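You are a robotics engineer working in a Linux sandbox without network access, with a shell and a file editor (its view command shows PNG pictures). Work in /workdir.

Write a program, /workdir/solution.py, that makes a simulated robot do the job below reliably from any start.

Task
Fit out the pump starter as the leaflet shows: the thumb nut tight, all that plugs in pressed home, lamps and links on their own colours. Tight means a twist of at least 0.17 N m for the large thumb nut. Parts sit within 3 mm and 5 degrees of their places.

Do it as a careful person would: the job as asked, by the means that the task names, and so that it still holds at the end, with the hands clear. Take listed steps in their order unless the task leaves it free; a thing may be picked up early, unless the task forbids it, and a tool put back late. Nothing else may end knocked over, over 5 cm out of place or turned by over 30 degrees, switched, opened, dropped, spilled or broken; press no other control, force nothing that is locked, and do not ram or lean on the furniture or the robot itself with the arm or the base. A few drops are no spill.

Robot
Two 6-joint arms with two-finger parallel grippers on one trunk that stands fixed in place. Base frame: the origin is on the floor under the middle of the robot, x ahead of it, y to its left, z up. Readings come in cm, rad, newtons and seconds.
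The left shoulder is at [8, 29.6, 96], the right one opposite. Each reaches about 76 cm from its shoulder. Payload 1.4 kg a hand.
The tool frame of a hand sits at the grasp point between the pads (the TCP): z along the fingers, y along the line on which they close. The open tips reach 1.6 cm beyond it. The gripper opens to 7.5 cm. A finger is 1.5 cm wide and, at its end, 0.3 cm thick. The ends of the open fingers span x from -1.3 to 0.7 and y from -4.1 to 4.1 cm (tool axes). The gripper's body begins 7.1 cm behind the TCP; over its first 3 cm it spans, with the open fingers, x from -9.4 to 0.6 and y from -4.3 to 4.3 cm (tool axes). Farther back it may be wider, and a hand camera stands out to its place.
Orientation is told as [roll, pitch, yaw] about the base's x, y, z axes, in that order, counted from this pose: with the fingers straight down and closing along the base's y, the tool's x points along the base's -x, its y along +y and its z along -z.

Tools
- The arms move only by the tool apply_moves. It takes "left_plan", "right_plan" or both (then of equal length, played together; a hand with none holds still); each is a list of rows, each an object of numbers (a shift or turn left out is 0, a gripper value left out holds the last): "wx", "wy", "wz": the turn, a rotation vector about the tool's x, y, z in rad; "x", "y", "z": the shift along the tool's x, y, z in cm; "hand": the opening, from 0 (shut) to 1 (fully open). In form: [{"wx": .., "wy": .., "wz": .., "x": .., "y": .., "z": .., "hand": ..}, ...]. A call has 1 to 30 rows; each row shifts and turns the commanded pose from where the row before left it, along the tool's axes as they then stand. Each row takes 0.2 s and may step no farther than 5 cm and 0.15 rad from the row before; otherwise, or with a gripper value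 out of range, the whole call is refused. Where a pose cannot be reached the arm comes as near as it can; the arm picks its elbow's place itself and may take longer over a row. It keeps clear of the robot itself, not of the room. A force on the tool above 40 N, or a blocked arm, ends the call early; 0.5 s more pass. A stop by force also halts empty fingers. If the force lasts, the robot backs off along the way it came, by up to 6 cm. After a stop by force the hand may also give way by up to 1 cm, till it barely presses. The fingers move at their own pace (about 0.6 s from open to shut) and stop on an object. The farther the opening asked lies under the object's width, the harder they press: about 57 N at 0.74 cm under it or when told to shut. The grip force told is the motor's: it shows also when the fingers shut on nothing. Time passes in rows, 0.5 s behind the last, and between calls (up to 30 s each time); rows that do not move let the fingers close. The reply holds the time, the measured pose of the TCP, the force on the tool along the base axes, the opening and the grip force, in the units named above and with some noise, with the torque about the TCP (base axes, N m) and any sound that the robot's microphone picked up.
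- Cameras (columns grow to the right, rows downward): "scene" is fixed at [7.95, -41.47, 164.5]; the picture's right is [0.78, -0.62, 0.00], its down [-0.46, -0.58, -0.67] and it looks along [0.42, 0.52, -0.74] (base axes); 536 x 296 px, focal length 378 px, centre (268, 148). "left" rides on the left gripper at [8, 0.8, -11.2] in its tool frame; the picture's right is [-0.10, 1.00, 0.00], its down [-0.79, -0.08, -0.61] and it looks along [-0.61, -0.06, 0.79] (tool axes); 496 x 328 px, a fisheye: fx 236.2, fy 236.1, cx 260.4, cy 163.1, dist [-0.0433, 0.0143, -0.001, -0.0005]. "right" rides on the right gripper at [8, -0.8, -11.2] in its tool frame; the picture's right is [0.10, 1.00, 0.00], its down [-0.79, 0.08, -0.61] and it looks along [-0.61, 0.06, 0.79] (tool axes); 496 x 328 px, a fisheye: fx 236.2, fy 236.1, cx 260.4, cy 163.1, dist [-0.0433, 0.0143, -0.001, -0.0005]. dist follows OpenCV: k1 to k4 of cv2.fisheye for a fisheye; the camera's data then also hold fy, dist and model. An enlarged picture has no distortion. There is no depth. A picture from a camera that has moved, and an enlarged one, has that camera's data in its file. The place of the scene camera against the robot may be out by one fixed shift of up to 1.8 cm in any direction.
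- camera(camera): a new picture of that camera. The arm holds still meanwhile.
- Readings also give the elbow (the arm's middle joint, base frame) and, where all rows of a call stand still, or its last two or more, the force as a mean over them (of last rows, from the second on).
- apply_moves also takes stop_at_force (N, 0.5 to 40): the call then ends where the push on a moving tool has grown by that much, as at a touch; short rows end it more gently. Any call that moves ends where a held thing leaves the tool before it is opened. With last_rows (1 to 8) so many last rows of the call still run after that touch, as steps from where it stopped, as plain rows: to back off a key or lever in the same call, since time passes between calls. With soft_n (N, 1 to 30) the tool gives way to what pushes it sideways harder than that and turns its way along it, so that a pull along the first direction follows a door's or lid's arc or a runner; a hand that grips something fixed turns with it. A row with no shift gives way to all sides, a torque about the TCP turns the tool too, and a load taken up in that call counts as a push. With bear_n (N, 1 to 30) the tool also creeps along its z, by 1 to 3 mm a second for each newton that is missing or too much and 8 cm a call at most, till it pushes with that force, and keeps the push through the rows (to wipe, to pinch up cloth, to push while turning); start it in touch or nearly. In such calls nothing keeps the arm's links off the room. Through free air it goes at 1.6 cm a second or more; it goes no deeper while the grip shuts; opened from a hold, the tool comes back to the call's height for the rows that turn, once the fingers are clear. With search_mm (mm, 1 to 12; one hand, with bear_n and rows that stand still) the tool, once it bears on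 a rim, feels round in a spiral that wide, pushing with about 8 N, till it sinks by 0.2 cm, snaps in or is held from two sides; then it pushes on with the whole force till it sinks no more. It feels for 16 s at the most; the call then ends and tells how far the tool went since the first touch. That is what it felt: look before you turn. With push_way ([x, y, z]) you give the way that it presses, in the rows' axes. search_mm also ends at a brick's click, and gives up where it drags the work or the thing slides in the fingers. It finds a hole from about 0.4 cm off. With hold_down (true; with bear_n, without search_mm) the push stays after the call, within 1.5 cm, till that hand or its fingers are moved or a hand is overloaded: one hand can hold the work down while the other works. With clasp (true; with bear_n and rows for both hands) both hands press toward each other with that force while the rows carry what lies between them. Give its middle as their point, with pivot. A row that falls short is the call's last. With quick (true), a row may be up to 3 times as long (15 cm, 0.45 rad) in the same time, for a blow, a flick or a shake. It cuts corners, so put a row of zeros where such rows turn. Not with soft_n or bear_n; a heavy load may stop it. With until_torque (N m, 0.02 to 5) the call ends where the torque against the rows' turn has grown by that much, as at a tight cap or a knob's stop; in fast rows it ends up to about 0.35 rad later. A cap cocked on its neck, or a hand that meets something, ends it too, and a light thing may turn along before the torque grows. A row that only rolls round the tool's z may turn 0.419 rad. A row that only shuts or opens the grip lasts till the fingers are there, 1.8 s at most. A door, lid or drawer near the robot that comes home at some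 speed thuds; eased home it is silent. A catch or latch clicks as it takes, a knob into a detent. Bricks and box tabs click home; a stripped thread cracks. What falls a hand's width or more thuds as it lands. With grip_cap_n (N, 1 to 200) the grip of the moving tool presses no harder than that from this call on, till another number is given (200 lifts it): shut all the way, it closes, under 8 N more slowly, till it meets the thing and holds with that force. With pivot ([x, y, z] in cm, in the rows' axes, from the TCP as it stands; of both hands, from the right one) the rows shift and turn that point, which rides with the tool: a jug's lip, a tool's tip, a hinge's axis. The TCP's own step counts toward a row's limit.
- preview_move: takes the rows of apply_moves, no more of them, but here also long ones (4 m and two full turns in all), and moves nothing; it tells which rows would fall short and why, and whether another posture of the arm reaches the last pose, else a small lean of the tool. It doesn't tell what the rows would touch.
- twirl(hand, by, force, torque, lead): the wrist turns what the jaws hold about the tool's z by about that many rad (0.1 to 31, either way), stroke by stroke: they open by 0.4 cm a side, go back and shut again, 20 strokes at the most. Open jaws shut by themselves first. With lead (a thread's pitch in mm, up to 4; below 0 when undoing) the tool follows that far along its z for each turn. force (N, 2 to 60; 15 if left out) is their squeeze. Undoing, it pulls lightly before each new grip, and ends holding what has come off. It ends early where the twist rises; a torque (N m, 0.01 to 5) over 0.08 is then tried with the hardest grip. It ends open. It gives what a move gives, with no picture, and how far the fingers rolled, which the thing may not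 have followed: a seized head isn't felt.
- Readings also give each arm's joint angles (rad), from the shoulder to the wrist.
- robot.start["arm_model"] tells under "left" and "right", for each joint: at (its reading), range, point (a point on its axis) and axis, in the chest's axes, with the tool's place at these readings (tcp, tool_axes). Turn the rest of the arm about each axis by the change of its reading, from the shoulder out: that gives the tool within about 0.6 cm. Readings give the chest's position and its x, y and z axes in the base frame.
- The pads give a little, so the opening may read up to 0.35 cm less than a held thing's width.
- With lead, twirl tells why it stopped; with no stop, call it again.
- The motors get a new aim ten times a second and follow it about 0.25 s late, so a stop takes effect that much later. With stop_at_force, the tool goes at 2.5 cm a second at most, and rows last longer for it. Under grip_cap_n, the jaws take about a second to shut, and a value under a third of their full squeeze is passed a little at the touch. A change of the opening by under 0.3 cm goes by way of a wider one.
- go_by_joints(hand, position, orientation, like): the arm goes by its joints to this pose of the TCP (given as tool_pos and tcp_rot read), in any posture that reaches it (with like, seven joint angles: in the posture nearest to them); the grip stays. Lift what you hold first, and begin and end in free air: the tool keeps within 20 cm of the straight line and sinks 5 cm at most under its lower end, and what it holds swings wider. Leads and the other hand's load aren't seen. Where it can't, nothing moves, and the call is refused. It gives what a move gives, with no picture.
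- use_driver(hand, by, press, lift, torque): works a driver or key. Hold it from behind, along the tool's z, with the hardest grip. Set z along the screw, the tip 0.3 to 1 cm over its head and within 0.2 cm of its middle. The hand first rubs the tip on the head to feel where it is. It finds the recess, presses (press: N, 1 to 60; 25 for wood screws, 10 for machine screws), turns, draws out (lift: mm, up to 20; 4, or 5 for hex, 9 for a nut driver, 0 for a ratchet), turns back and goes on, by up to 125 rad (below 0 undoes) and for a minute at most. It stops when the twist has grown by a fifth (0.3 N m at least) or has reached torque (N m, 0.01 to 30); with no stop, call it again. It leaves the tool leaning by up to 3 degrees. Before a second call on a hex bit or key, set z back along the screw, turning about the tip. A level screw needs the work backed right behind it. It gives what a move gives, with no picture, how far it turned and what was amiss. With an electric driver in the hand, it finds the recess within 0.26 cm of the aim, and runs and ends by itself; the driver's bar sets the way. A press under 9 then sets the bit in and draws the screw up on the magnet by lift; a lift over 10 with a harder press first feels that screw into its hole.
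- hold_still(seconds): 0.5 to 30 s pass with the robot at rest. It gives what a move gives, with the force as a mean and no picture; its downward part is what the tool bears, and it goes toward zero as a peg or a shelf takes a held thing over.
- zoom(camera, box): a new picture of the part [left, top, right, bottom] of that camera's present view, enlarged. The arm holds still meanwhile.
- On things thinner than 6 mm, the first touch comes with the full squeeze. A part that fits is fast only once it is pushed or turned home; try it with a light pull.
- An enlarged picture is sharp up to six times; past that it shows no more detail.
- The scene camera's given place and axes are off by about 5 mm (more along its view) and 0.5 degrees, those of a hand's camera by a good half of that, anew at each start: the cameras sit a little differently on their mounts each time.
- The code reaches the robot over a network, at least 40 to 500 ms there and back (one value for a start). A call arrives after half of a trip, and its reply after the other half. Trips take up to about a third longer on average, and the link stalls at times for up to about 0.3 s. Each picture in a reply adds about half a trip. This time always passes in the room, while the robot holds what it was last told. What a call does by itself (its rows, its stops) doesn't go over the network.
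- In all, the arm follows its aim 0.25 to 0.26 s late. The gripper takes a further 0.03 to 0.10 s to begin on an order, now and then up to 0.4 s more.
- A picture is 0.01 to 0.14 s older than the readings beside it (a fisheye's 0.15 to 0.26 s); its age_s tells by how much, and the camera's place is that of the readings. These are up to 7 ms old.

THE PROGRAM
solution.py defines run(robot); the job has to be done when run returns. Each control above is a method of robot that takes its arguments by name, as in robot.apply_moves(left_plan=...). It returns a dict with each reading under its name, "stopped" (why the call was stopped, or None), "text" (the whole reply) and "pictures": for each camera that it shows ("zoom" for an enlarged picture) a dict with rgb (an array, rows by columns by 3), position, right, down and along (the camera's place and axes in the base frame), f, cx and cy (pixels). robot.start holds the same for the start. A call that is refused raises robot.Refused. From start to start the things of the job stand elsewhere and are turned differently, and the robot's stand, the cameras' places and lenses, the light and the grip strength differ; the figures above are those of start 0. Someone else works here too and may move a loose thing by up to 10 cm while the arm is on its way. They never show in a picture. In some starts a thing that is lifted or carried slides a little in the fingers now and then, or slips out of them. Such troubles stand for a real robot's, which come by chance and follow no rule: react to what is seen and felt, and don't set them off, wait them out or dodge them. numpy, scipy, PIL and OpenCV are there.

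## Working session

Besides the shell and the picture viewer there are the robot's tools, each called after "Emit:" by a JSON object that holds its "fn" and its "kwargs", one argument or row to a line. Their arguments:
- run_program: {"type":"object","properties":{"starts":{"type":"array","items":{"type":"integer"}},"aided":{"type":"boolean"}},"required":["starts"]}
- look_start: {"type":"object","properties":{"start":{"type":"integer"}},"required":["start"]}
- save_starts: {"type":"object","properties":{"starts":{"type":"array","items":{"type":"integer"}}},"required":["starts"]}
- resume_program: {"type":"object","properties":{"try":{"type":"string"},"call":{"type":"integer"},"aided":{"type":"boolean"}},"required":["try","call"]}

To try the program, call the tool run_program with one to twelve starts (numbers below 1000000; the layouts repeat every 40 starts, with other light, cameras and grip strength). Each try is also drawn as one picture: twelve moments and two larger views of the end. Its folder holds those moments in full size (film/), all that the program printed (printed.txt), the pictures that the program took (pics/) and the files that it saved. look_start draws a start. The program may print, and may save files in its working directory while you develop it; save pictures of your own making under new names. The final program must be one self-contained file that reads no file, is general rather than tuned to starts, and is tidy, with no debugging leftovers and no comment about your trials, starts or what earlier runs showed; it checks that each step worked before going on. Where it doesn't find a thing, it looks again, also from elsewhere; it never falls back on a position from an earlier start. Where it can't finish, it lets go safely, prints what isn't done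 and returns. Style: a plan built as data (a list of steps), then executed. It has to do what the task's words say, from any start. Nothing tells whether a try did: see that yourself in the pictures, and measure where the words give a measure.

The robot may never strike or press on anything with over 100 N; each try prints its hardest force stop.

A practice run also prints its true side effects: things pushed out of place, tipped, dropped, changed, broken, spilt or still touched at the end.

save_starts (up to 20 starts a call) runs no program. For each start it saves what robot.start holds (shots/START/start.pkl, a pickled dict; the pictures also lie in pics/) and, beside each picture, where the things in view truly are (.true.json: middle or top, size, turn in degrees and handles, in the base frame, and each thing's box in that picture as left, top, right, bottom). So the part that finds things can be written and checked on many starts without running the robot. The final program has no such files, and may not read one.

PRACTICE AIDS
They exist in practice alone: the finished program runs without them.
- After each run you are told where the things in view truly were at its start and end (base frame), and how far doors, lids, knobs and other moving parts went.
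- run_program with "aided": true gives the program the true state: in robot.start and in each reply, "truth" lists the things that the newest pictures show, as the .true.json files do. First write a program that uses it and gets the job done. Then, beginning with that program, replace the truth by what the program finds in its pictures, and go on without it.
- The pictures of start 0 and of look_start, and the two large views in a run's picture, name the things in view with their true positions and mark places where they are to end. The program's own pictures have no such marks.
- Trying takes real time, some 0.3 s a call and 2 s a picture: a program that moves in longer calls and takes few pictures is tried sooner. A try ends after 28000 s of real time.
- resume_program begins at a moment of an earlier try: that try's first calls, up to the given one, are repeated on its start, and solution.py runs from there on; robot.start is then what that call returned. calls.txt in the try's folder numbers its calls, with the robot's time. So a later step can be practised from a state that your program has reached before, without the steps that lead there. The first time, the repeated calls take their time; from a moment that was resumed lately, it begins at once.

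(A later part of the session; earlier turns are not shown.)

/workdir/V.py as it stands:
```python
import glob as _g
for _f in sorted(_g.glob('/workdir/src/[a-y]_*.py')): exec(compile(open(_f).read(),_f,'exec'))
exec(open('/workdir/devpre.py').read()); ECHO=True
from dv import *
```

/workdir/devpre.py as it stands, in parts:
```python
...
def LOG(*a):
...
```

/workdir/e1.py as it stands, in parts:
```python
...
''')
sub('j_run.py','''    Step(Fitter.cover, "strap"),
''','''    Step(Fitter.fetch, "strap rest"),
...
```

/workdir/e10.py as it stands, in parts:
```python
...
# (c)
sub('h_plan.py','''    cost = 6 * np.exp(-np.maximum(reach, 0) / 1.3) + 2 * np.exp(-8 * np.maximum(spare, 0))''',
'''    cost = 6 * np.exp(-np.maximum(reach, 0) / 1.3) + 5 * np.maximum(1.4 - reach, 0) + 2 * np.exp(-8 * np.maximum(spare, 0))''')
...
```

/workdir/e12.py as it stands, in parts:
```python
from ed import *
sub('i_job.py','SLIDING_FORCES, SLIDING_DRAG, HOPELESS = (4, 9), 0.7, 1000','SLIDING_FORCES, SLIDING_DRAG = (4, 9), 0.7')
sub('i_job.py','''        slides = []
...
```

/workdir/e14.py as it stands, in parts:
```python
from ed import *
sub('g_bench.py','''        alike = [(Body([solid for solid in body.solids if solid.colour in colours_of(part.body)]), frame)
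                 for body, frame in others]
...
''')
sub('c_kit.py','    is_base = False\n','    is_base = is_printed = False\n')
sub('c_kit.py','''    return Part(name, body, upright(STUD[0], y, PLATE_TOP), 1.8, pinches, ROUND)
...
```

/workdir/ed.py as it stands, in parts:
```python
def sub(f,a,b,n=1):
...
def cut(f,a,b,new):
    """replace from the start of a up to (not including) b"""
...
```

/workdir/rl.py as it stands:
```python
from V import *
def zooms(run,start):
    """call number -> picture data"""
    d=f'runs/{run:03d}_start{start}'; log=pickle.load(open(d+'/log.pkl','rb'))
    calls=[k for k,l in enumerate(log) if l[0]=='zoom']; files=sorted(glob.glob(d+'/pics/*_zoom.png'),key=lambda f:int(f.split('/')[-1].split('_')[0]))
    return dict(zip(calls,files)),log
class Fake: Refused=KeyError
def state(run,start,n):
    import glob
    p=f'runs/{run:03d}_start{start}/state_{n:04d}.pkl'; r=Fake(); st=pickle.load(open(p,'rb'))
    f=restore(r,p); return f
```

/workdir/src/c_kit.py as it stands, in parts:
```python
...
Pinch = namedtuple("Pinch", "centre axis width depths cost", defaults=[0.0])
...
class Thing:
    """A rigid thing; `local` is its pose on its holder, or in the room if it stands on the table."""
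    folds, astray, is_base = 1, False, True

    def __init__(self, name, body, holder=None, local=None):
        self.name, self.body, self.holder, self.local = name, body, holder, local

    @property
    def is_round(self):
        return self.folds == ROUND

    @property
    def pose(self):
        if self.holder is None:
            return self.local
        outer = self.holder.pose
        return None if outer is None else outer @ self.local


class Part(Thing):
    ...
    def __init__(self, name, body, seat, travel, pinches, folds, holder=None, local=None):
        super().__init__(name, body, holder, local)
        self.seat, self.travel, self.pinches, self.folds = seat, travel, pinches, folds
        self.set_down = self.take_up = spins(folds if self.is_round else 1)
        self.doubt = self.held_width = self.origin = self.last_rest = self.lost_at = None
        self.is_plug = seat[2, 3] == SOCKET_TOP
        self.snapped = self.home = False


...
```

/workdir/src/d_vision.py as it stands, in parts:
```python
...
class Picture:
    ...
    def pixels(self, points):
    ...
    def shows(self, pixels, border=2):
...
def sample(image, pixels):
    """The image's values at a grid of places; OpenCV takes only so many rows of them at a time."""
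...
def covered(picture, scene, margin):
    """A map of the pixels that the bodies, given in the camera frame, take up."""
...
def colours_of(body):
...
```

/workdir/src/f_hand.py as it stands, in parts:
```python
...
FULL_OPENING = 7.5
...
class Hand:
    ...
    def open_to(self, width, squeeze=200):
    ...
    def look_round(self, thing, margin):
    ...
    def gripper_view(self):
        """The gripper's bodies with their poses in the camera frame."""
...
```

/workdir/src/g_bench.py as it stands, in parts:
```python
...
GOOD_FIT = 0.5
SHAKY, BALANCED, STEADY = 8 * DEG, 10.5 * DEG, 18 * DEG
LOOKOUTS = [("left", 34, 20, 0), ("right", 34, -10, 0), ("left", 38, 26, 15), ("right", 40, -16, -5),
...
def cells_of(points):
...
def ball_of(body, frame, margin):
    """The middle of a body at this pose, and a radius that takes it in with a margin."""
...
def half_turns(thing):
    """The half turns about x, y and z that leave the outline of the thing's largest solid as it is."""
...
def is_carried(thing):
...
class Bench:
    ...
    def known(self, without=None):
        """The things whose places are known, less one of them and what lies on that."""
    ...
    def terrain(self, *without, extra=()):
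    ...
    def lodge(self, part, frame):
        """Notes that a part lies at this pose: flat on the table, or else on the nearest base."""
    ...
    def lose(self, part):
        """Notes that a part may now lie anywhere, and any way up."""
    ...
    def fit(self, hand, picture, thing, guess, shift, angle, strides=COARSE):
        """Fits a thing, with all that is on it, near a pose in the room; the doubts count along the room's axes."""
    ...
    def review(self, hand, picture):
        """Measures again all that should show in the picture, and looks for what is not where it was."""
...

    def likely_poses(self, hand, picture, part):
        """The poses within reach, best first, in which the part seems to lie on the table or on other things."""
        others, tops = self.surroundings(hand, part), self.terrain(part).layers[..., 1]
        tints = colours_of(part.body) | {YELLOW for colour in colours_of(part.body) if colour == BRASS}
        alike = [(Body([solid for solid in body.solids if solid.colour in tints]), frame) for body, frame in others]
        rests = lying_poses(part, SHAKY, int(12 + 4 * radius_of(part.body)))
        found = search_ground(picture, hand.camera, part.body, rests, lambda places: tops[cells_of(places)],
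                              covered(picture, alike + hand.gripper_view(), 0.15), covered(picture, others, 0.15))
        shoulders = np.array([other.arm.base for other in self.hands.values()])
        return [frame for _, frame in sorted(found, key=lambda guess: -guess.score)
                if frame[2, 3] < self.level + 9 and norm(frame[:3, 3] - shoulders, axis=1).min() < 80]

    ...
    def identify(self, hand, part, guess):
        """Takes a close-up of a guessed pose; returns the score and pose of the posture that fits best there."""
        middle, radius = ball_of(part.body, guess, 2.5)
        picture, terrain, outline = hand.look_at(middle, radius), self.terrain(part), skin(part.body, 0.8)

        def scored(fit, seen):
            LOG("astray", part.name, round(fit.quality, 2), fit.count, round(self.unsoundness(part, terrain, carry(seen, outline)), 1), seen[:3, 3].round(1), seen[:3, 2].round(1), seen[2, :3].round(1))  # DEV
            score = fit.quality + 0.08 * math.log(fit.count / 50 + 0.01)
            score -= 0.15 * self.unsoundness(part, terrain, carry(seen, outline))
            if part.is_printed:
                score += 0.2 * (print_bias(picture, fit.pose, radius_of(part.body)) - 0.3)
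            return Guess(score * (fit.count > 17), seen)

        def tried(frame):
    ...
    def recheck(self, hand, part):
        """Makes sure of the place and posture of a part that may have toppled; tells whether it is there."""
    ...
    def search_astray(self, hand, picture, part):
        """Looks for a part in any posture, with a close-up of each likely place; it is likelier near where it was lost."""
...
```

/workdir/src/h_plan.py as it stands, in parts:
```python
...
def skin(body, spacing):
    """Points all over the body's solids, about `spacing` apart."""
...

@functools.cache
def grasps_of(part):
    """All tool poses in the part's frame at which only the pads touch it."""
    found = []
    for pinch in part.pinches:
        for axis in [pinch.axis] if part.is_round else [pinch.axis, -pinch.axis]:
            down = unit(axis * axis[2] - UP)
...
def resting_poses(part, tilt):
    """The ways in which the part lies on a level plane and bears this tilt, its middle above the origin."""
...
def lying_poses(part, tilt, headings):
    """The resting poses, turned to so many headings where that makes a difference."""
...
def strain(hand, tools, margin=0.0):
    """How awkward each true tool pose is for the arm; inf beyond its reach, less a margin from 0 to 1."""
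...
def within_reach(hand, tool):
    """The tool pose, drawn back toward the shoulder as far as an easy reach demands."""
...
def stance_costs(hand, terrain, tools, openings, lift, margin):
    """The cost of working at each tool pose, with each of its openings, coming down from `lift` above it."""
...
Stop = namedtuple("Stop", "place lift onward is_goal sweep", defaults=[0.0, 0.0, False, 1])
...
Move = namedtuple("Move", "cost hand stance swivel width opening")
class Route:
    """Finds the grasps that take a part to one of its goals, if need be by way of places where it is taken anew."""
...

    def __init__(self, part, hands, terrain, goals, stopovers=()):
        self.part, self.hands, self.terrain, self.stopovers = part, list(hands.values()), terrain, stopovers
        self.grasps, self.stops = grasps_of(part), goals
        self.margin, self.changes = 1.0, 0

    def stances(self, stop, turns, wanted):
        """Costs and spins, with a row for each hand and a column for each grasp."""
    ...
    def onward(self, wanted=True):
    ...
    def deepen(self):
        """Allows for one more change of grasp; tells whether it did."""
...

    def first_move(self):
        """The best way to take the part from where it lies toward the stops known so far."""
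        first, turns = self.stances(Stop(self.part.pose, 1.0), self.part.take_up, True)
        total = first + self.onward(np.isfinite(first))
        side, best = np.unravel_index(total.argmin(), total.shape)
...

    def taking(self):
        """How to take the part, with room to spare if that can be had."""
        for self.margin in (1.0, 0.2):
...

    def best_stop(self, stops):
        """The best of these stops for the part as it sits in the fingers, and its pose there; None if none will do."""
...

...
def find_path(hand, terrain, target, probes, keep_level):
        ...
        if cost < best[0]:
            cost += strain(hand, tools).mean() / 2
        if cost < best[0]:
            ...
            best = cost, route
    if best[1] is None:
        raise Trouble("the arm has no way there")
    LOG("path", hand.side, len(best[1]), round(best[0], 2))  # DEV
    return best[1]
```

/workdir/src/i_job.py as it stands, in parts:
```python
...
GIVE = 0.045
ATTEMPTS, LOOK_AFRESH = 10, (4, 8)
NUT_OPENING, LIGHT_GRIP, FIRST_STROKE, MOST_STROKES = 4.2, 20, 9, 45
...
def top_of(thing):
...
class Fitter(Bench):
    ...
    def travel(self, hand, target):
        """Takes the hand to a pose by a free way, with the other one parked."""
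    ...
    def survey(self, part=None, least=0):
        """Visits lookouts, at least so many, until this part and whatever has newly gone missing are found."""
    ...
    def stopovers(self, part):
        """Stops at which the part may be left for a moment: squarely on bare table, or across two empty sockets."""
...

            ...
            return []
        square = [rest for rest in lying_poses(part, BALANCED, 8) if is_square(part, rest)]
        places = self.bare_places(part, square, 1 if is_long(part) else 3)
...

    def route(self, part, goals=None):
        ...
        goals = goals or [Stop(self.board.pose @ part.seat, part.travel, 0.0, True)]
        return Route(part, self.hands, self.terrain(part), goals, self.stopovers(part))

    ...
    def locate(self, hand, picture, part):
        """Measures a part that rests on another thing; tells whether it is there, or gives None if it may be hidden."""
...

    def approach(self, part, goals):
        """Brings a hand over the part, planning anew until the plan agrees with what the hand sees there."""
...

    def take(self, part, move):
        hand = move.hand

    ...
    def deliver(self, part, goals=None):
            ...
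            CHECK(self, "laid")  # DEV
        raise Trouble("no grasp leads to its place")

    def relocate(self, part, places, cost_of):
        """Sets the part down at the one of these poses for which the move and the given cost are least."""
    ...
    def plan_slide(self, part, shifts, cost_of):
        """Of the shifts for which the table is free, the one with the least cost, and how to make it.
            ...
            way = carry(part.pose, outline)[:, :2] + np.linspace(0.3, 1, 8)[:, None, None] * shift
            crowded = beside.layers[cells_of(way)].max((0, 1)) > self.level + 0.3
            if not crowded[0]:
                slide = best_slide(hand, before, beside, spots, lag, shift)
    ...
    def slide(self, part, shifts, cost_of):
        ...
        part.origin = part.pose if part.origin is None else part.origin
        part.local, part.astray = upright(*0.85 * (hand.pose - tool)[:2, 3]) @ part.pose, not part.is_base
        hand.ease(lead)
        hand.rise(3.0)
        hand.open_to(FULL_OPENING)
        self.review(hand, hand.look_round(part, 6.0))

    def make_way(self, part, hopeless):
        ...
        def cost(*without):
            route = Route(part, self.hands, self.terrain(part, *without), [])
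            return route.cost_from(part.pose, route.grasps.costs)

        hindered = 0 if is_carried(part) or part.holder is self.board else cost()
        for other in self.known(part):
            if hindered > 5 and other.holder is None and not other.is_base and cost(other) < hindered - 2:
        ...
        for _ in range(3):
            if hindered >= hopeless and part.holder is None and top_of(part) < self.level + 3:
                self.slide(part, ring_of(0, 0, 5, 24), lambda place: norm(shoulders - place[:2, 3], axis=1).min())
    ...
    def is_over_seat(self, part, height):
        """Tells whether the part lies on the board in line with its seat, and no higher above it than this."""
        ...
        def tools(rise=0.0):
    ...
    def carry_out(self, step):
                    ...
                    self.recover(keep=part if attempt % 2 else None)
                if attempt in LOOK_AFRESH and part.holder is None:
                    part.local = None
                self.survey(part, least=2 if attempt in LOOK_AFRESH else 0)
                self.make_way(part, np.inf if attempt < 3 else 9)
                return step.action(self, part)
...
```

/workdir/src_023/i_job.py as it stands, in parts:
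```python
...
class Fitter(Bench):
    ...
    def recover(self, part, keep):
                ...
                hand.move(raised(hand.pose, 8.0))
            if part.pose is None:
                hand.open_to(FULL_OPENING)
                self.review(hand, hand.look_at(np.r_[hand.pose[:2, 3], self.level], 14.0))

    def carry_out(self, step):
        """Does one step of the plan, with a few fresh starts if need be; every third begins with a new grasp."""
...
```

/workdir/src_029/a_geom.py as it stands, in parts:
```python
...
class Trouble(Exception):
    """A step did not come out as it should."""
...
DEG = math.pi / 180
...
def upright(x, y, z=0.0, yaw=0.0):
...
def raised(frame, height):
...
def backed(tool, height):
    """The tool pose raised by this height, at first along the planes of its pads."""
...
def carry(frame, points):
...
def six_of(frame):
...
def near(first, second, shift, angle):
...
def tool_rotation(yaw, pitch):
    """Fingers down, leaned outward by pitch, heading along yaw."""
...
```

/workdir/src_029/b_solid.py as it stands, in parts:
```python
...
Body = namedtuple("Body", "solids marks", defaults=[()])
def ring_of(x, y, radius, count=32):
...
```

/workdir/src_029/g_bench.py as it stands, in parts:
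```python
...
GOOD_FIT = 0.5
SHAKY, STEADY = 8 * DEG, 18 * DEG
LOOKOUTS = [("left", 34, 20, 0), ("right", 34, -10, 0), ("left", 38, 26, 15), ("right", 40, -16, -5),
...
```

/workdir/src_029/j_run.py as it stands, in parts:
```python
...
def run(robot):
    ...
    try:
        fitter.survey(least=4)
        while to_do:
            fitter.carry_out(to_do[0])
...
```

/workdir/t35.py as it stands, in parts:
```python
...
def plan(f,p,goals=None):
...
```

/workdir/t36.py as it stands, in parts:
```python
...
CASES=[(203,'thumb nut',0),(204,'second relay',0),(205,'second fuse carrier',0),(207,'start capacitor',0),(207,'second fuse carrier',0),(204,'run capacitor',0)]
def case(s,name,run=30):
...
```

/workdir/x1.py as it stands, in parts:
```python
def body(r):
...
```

View /workdir/v/a.png

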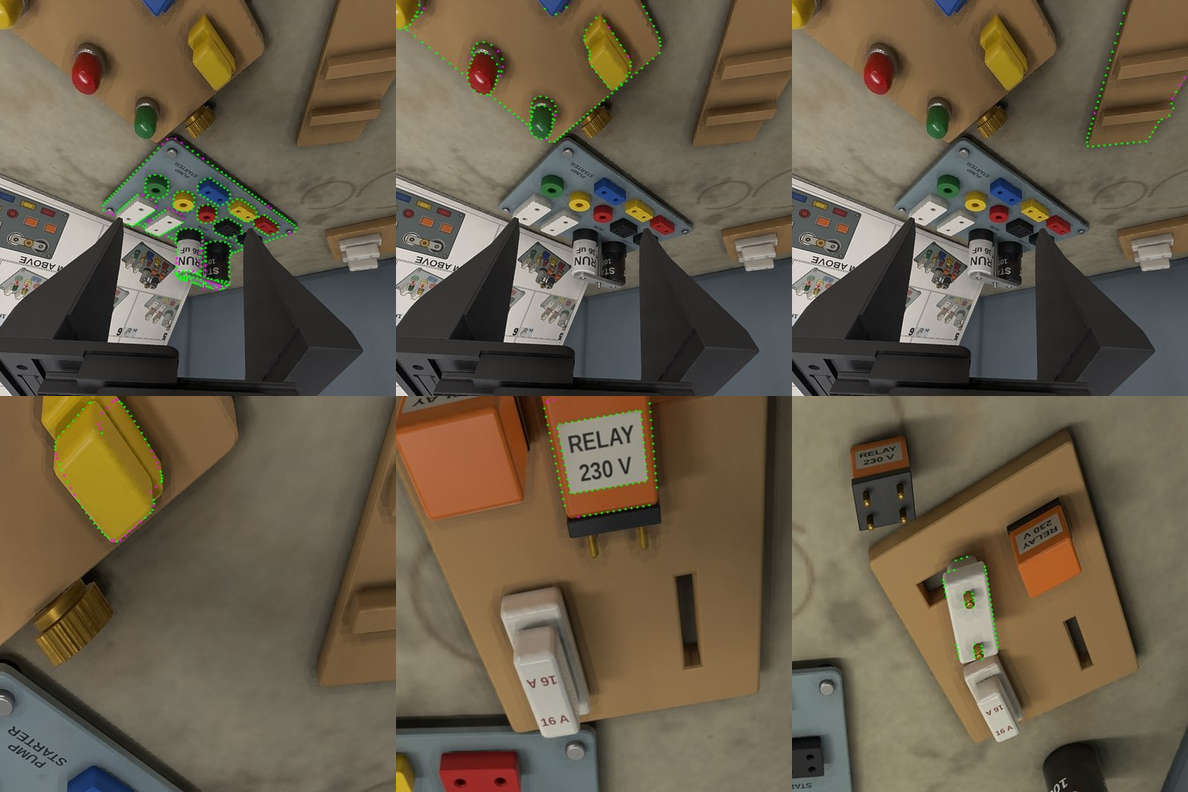

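```bash
cd /workdir && grep -n "def tool_rotation" -A5 src/a_geom.py; grep -n "def backed" -A4 src/a_geom.py; cat > e15.py <<'EOF'
from ed import *
# a strained start must not bar every path
sub('h_plan.py','cost += strain(hand, tools).mean() / 2','cost += np.minimum(strain(hand, tools), np.where(way < 5, 10, 1000)).mean() / 2')
sub('h_plan.py','''    if best[1] is None:
        raise Trouble("the arm has no way there")
''','')
# spare grasps
sub('h_plan.py','''@functools.cache
def grasps_of(part):
    """All tool poses in the part's frame at which only the pads touch it."""
    found = []
    for pinch in part.pinches:
''','''def spare_pinches(part):
    """Ways to hold a part that lies awkwardly: across any of its larger solids, in the middle or toward an end."""
    for solid, across in itertools.product(part.body.solids, [1] if part.is_round else [0, 1]):
        size = np.ptp(solid.points, axis=0) + 2 * solid.bevel
        along = 2 if part.is_round or size[2] > size[1 - across] else 1 - across
        for share in (-0.35, 0, 0.35) if 1 < size[across] < 5.5 else ():
            centre = solid.centre + share * size * np.eye(3)[along]
            yield Pinch(centre, np.eye(3)[across], size[across], (0.2, 0.55), 2 + 3 * abs(share))


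@functools.cache
def grasps_of(part, spare=False):
    """All tool poses in the part's frame at which only the pads touch it."""
    found = []
    for pinch in [*part.pinches, *spare_pinches(part)] if spare else part.pinches:
''')
sub('h_plan.py','''    def __init__(self, part, hands, terrain, goals, stopovers=()):
        self.part, self.hands, self.terrain, self.stopovers = part, list(hands.values()), terrain, stopovers
        self.grasps, self.stops = grasps_of(part), goals
        self.margin, self.changes = 1.0, 0
''','''    def __init__(self, part, hands, terrain, goals, stopovers=(), spare=False):
        self.part, self.hands, self.terrain, self.stopovers = part, list(hands), terrain, stopovers
        self.grasps, self.stops = grasps_of(part, spare), goals
        self.margin, self.changes = 0.0 if spare else 1.0, 0
''')
sub('h_plan.py','''    def first_move(self):
        """The best way to take the part from where it lies toward the stops known so far."""''','''    def first_move(self, dead_end=np.inf):
        """The best way to take the part from where it lies toward the stops known so far, or to none at this cost."""''')
sub('h_plan.py','total = first + self.onward(np.isfinite(first))','total = first + np.minimum(self.onward(np.isfinite(first)), self.grasps.costs + dead_end)')
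sub('h_plan.py','''        """How to take the part, with room to spare if that can be had."""''','''        """How to take the part: with room to spare if that can be had, else in any way that gets it out."""''')
sub('h_plan.py','''        raise Trouble("no grasp leads to its place")

    def best_stop''','''        salvage = Route(self.part, self.hands, self.terrain, self.stops, spare=True)
        move = salvage.first_move(25 if self.part.astray else np.inf)
        if move.cost == np.inf:
            raise Trouble("no grasp leads to its place")
        return move

    def best_stop''')
sub('i_job.py','Route(part, self.hands, self.terrain(part), goals, self.stopovers(part))','Route(part, self.hands.values(), self.terrain(part), goals, self.stopovers(part))')
sub('i_job.py','Route(part, self.hands, self.terrain(part, *without), [])','Route(part, self.hands.values(), self.terrain(part, *without), [], spare=part.astray)')
# identify
sub('g_bench.py','''    def likely_poses(self, hand, picture, part):''','''    def look_alikes(self, hand, part):
        """The solids of other things that have the part's colours, with poses in the camera frame."""
        tints = colours_of(part.body) | {YELLOW for colour in colours_of(part.body) if colour == BRASS}
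        return [(Body([solid for solid in thing.body.solids if solid.colour in tints]), inv(hand.camera) @ thing.pose)
                for thing in self.known(part)]

    def likely_poses(self, hand, picture, part):''')
sub('g_bench.py','''        tints = colours_of(part.body) | {YELLOW for colour in colours_of(part.body) if colour == BRASS}
        alike = [(Body([solid for solid in body.solids if solid.colour in tints]), frame) for body, frame in others]
''','''        hidden = covered(picture, self.look_alikes(hand, part) + hand.gripper_view(), 0.15)
''')
sub('g_bench.py','covered(picture, alike + hand.gripper_view(), 0.15), covered','hidden, covered')
sub('g_bench.py','''skin(part.body, 0.8)

        def scored''','''skin(part.body, 0.8)
        twins = covered(picture, self.look_alikes(hand, part), 0.1)

        def scored''')
sub('g_bench.py','''            if part.is_printed:
''','''            pixels = picture.pixels(carry(fit.pose, outline))
            score -= 0.4 * (~picture.shows(pixels)).mean() + 0.6 * max(sample(twins, pixels[None]).mean() - 0.5, 0)
            if part.is_printed:
''')
# examine / visit
cut('i_job.py','    def approach(','    def take(','''    def examine(self, hand, view, part):
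        """Looks at the part and all that is round it from this pose; returns the picture."""
        self.travel(hand, view)
        hand.open_to(FULL_OPENING)
        picture = hand.look_round(part, 11.0)
        self.review(hand, picture)
        if part.pose is not None and not (self.recheck(hand, part) if part.astray else
                                          not part.holder or self.locate(hand, picture, part) is not False):
            self.lose(part)
            self.search_astray(hand, picture, part)
        return picture

    def visit(self, part):
        """Takes a good look at a strayed part, and at whether it has knocked others over."""
        middle, hands = ball_of(part.body, part.pose, 0)[0], list(self.hands.values())
        views = np.array([backed(pose(tool_rotation(yaw * DEG, pitch * DEG), middle), away)
                          for yaw in range(-60, 61, 20) for pitch in (5, 20, 35, 50) for away in (8, 11)])
        costs = np.array([stance_costs(hand, self.terrain(), views, [np.full(len(views), FULL_OPENING + 2)], 1, 1)
                          for hand in hands])
        if costs.min() < np.inf:
            side, best = np.unravel_index(costs.argmin(), costs.shape)
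            picture = self.examine(hands[side], views[best], part)
            for other in self.known(part):
                loose = other.holder and not other.home and norm(other.pose[:2, 3] - middle[:2]) < 9
                if loose and self.locate(hands[side], picture, other) is False:
                    self.lose(other)
            self.survey(part)

    def approach(self, part, goals):
        """Brings a hand over the part, planning anew until the plan agrees with what the hand sees there."""
        route = move = planned = None
        for count in range(6):
            self.survey(part)
            if count < 2 or not near(part.pose, planned, 1.0, 8 * DEG):
                route, planned = self.route(part, goals), part.pose
                move = route.taking()
                LOG("taking", part.name, move.cost, move.hand.side, len(route.stops), route.margin, six_of(part.pose @ move.stance))  # DEV
            hand, tool = move.hand, part.pose @ move.stance
            view = within_reach(hand, raised(tool, top_of(part) + 5.5 - tool[2, 3]))
            if count and near(hand.pose, view, 3.5, 25 * DEG):
                return route, move
            self.examine(hand, view, part)
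        raise Trouble("it does not stay in one place")

''')
sub('i_job.py','''        if part.pose is not None and not (self.recheck(hand, part) if part.astray else
                                          not part.holder or self.locate(hand, picture, part) is not False):
            self.lose(part)
''','''        if part.pose is None:
            return picture
        if not self.recheck(hand, part) if part.astray else part.holder and self.locate(hand, picture, part) is False:
            self.lose(part)
''')
sub('i_job.py','''                if attempt in LOOK_AFRESH and part.holder is None:
                    part.local = None
                self.survey(part, least=2 if attempt in LOOK_AFRESH else 0)
''','''                if attempt in LOOK_AFRESH and not is_carried(part) and (part.astray or part.holder is None):
                    part.holder = part.local = None
                self.survey(part, least=4 if attempt in LOOK_AFRESH or self.board.pose is None else 0)
                if part.astray and not is_carried(part) and not self.is_over_seat(part, part.travel + 0.2):
                    self.visit(part)
''')
sub('j_run.py','        fitter.survey(least=4)\n','')
sub('i_job.py','ATTEMPTS, LOOK_AFRESH = 10, (4, 8)','ATTEMPTS, LOOK_AFRESH = 12, (5, 9)')
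# slides for any low part
sub('i_job.py','''            crowded = beside.layers[cells_of(way)].max((0, 1)) > self.level + 0.3
''','''            crowded = beside.layers[cells_of(way)].max((0, 1)) > carry(part.pose, outline)[:, 2].min() + 0.4
''')
sub('i_job.py','''        part.local, part.astray = upright(*0.85 * (hand.pose - tool)[:2, 3]) @ part.pose, not part.is_base
''','''        self.lodge(part, upright(*0.85 * (hand.pose - tool)[:2, 3]) @ part.pose)
''')
sub('i_job.py','''        self.review(hand, hand.look_round(part, 6.0))
''','''        picture = hand.look_round(part, 8.0)
        if part.astray or not part.is_base:
            self.lose(part)
        self.review(hand, picture)
''')
sub('i_job.py','''        hindered = 0 if is_carried(part) or part.holder is self.board else cost()
''','''        hindered = 0 if is_carried(part) or self.is_over_seat(part, part.travel + 0.2) else cost()
''')
sub('i_job.py','''hindered >= hopeless and part.holder is None and top_of(part) < self.level + 3:''','''hindered >= hopeless and (part.astray or part.holder is None) and top_of(part) < self.level + 5:''')
sub('c_kit.py','folds, astray, is_base = 1, False, True','folds, astray, is_base, home = 1, False, True, False')
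sub('c_kit.py','self.snapped = self.home = False','self.snapped = False')
EOF
python e15.py && python build.py x0.py && cat > t37.py <<'EOF'
from t36 import *
from t35 import plan
import V; V.ECHO=False
for s,name,_ in CASES[1:5]:
    f,p,n=case(s,name); print(s,n,end=' ')
    if s==204: f.lodge(p,p.pose@half_turns(p)[0])
    if s==205: f.lose(f.things['first relay'])
    print(len(grasps_of(p).costs),len(grasps_of(p,True).costs)); P=p.pose
    sh=np.array([h.arm.base[:2] for h in f.hands.values()]); k=f.plan_slide(p,ring_of(0,0,5,24),lambda q:0); print('slide',k.cost,k.shift)
    plan(f,p)
EOF
OMP_NUM_THREADS=1 timeout 500 python t37.py 2>&1 | grep -v ^placing
```

```text
125:def tool_rotation(yaw, pitch):
126-    """Fingers down, leaned outward by pitch, heading along yaw."""
127-    return turn([0, 0, yaw]) @ turn([0, -pitch, 0]) @ FINGERS_DOWN
128-
129-
130-def square_axes(columns):
57:def backed(tool, height):
58-    """The tool pose raised by this height, at first along the planes of its pads."""
59-    way = UP - tool[:3, 1] * tool[2, 1]
60-    return upright(*(min(height, 1.3) * way[:2] / way[2]), height) @ tool
61-
204 609 288 3744
slide 0.3201924805814292 [2.5  4.33]
second relay 12.6l! z0.4 > [43.  9. 75.][-1.  0. -0.] 16.3r z2.8 > [ 52. -15.  75.][0. 0. 1.] 2.8r z2.9 > [41.  8. 75.][0. 0. 1.] 0.5l z2.9 17s
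205 172 306 2692
slide 0.22283746013661454 [-1.294 -4.83 ]
second fuse carrier 27.0l! z-0.4 > [44. 12. 77.][ 0.  0. -1.] 27.0l! z-0.4 > [44. 12. 77.][ 0.  0. -1.] 27.0l! z-0.4 > [44. 12. 77.][ 0.  0. -1.] 27.0l! z-0.4 > [44. 12. 77.][ 0.  0. -1.] 27.0l! z-0.4 > [44. 12. 77.][ 0.  0. -1.]  5s
207 69 288 720
slide inf None
start capacitor 8.0l! z3.1 > [46. 10. 76.][-0.1  1.   0. ] 2.2l z5.9 82s
207 130 306 2692
slide inf None
second fuse carrier 29.8l! z1.0 > [47.  8. 75.][ 0.  -1.  -0.2] 27.2l! z0.5 > [46. 14. 75.][ 0.  -1.  -0.2] 26.7l! z2.0 > [45. 14. 75.][ 0.  -1.  -0.2] 26.4l! z2.0 > [45. 14. 75.][ 0.  -1.  -0.2] 26.4l! z2.0 > [45. 14. 75.][ 0.  -1.  -0.2]  5s
```

```bash
cd /workdir && python - <<'EOF'
from ed import *
sub('i_job.py','lying_poses(part, BALANCED, 8)','lying_poses(part, SHAKY if part.is_plug else STEADY, 8)')
sub('g_bench.py','SHAKY, BALANCED, STEADY = 8 * DEG, 10.5 * DEG, 18 * DEG','SHAKY, STEADY = 8 * DEG, 18 * DEG')
EOF
python build.py x0.py; sed -i 's/CASES\[1:5\]/CASES[2:5:2]/' t37.py; OMP_NUM_THREADS=1 timeout 500 python t37.py 2>&1 | grep -v ^placing
```

```text
205 172 306 2692
slide 0.22283746013661454 [-1.294 -4.83 ]
second fuse carrier 27.0l! z-0.4 > [44. 12. 77.][ 0.  0. -1.] 27.0l! z-0.4 > [44. 12. 77.][ 0.  0. -1.] 27.0l! z-0.4 > [44. 12. 77.][ 0.  0. -1.] 27.0l! z-0.4 > [44. 12. 77.][ 0.  0. -1.] 27.0l! z-0.4 > [44. 12. 77.][ 0.  0. -1.]  75s
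207 130 306 2692
slide inf None
second fuse carrier 29.8l! z1.0 > [47.  8. 75.][ 0.  -1.  -0.2] 15.1l! z3.6 > [45.  8. 75.][0. 0. 1.] 2.1l z2.8 34s
```

```bash
cd /workdir && python - <<'EOF'
from ed import *
sub('h_plan.py','salvage.first_move(25 if','salvage.first_move(100 if')
EOF
python build.py x0.py; sed -i 's/CASES\[2:5:2\]/CASES[2:3]/' t37.py; OMP_NUM_THREADS=1 timeout 500 python t37.py 2>&1 | grep -v ^placing
```

```text
205 172 306 2692
slide 0.22283746013661454 [-1.294 -4.83 ]
second fuse carrier 102.0l! z-0.4 > [44. 12. 77.][ 0.  0. -1.] 102.0l! z-0.4 > [44. 12. 77.][ 0.  0. -1.] 102.0l! z-0.4 > [44. 12. 77.][ 0.  0. -1.] 102.0l! z-0.4 > [44. 12. 77.][ 0.  0. -1.] 102.0l! z-0.4 > [44. 12. 77.][ 0.  0. -1.]  81s
```

```bash
cd /workdir && cat > t38.py <<'EOF'
from t36 import *
import V; V.ECHO=False
f,p,n=case(205,'second fuse carrier'); f.lose(f.things['first relay'])
f.lodge(p,upright(44,12,74,.3)@[r for r in resting_poses(p,SHAKY) if r[2,2]<-.99][0])
r=f.route(p); r.margin=.2; print(len(r.stopovers))
for k in range(3):
    t=time.time(); r.deepen(); d={}
    for s in r.stops: d.setdefault(tuple(s.place[2,:3].round(1).tolist()),[]).append(round(float(s.onward),1))
    print(k,{a:(len(b),min(b)) for a,b in d.items()},round(time.time()-t))
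sv=Route(p,r.hands,r.terrain,r.stops,spare=True); first,_=sv.stances(Stop(p.pose,1.0),p.take_up,True); G=sv.grasps
ok=np.isfinite(first).any(0); print(ok.sum(),np.unique(G.widths[ok].round(1),return_counts=True))
on=sv.onward(True); ok=np.isfinite(on).any(0); print(ok.sum(),np.unique(G.widths[ok].round(1),return_counts=True))
w=G.widths>4.9; ang=np.degrees(np.arctan2(G.tools[:,1,2],G.tools[:,2,2]))
print(np.unique(ang[w].round()),np.unique(ang[w&np.isfinite(first).any(0)].round()),np.unique(ang[w&ok].round()))
EOF
OMP_NUM_THREADS=1 timeout 500 python t38.py
```

```text
96
0 {(0.0, 0.0, 1.0): (25, 0.0)} 0
1 {(0.0, 0.0, 1.0): (25, 0.0)} 3
2 {(0.0, 0.0, 1.0): (25, 0.0)} 3
226 (array([2.2, 5. ]), array([ 96, 130]))
1106 (array([1.6, 2.2, 3.8, 5. ]), array([382, 236, 260, 228]))
[-175. -170. -165. -160. -155. -150. -145. -140. -135. -130. -125. -120. -115. -110. -105. -100.  -95.  -90.  -85.  -80.  -75.  -70.  -65.  -60.  -55.  -50.  -45.  -40.  -35.  -30.  -25.  -20.  -15.
  -10.   -5.    0.    5.   10.   15.   20.   25.   30.   35.   40.   45.   50.   55.   60.   65.   70.   75.   80.   85.   90.   95.  100.  105.  110.  115.  120.  125.  130.  135.  140.  145.  150.
  155.  160.  165.  170.  175.  180.] [-55. -50. -45. -40. -35. -30. -25. -20. -15. -10.  -5.   0.   5.  10.  15.  20.  25.  30.  35.  40.  45.  50.] [-175. -170. -165. -160. -155. -150. -145. -140. -135. -130.  130.  135.  140.  145.  150.  155.  160.  165.  170.  175.  180.]
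```

```bash
cd /workdir && python - <<'EOF'
from ed import *
cut('h_plan.py','    def first_move(','    def best_stop(','''    def first_move(self, first, turns, dead_end=np.inf):
        """The best of the first stances toward the stops known so far, or toward none at the cost of a dead end."""
        total = first + np.minimum(self.onward(np.isfinite(first)), self.grasps.costs + dead_end)
        side, best = np.unravel_index(total.argmin(), total.shape)
        spin, width = self.part.take_up[turns[side, best]], self.grasps.widths[best]
        swivel, opening = upright(0, 0, 0, spin.angle), width + 1.0 + spin.wider
        return Move(total.min(), self.hands[side], swivel @ self.grasps.tools[best], swivel, width, opening)

    def taking(self):
        """How to take the part: with room to spare if that can be had, else in any way that gets it out."""
        for self.margin, spare in ((1.0, False), (0.2, False), (0.1, True)):
            self.grasps, self.changes = grasps_of(self.part, spare), 0
            first, turns = self.stances(Stop(self.part.pose, 1.0), self.part.take_up, True)
            move = self.first_move(first, turns)
            while first.min() < np.inf and move.cost >= (np.inf if self.changes else self.EASY) and self.deepen():
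                move = self.first_move(first, turns)
            if move.cost < np.inf:
                return move
        if first.min() == np.inf or not self.part.astray:
            raise Trouble("no grasp leads to its place")
        return self.first_move(first, turns, 100)

''')
sub('h_plan.py','self.margin, self.changes = 0.0 if spare else 1.0, 0','self.margin, self.changes = 0.1 if spare else 1.0, 0')
EOF
python build.py x0.py; sed -i 's/CASES\[2:3\]/CASES[1:3]+CASES[4:5]/' t37.py; OMP_NUM_THREADS=1 timeout 560 python t37.py 2>&1 | grep -v ^placing
```

```text
204 609 288 3744
slide 0.3201924805814292 [2.5  4.33]
second relay 14.7l! z0.4 > [41.  8. 75.][-1.  0. -0.] 16.3r z2.8 > [ 52. -15.  75.][0. 0. 1.] 2.8r z2.9 > [41.  8. 75.][0. 0. 1.] 0.5l z2.9 22s
205 172 306 2692
slide 0.22283746013661454 [-1.294 -4.83 ]
second fuse carrier 22.0l! z-0.0 > [40.  7. 75.][ 0.  -1.  -0.2] 15.3l! z3.6 > [44. 12. 75.][0. 0. 1.] 2.1l z2.8 57s
207 130 306 2692
slide inf None
second fuse carrier 21.6l! z0.9 > [46.  3. 75.][ 0.  -1.  -0.2] 15.1l! z3.6 > [45.  8. 75.][0. 0. 1.] 2.1l z2.8 58s
```

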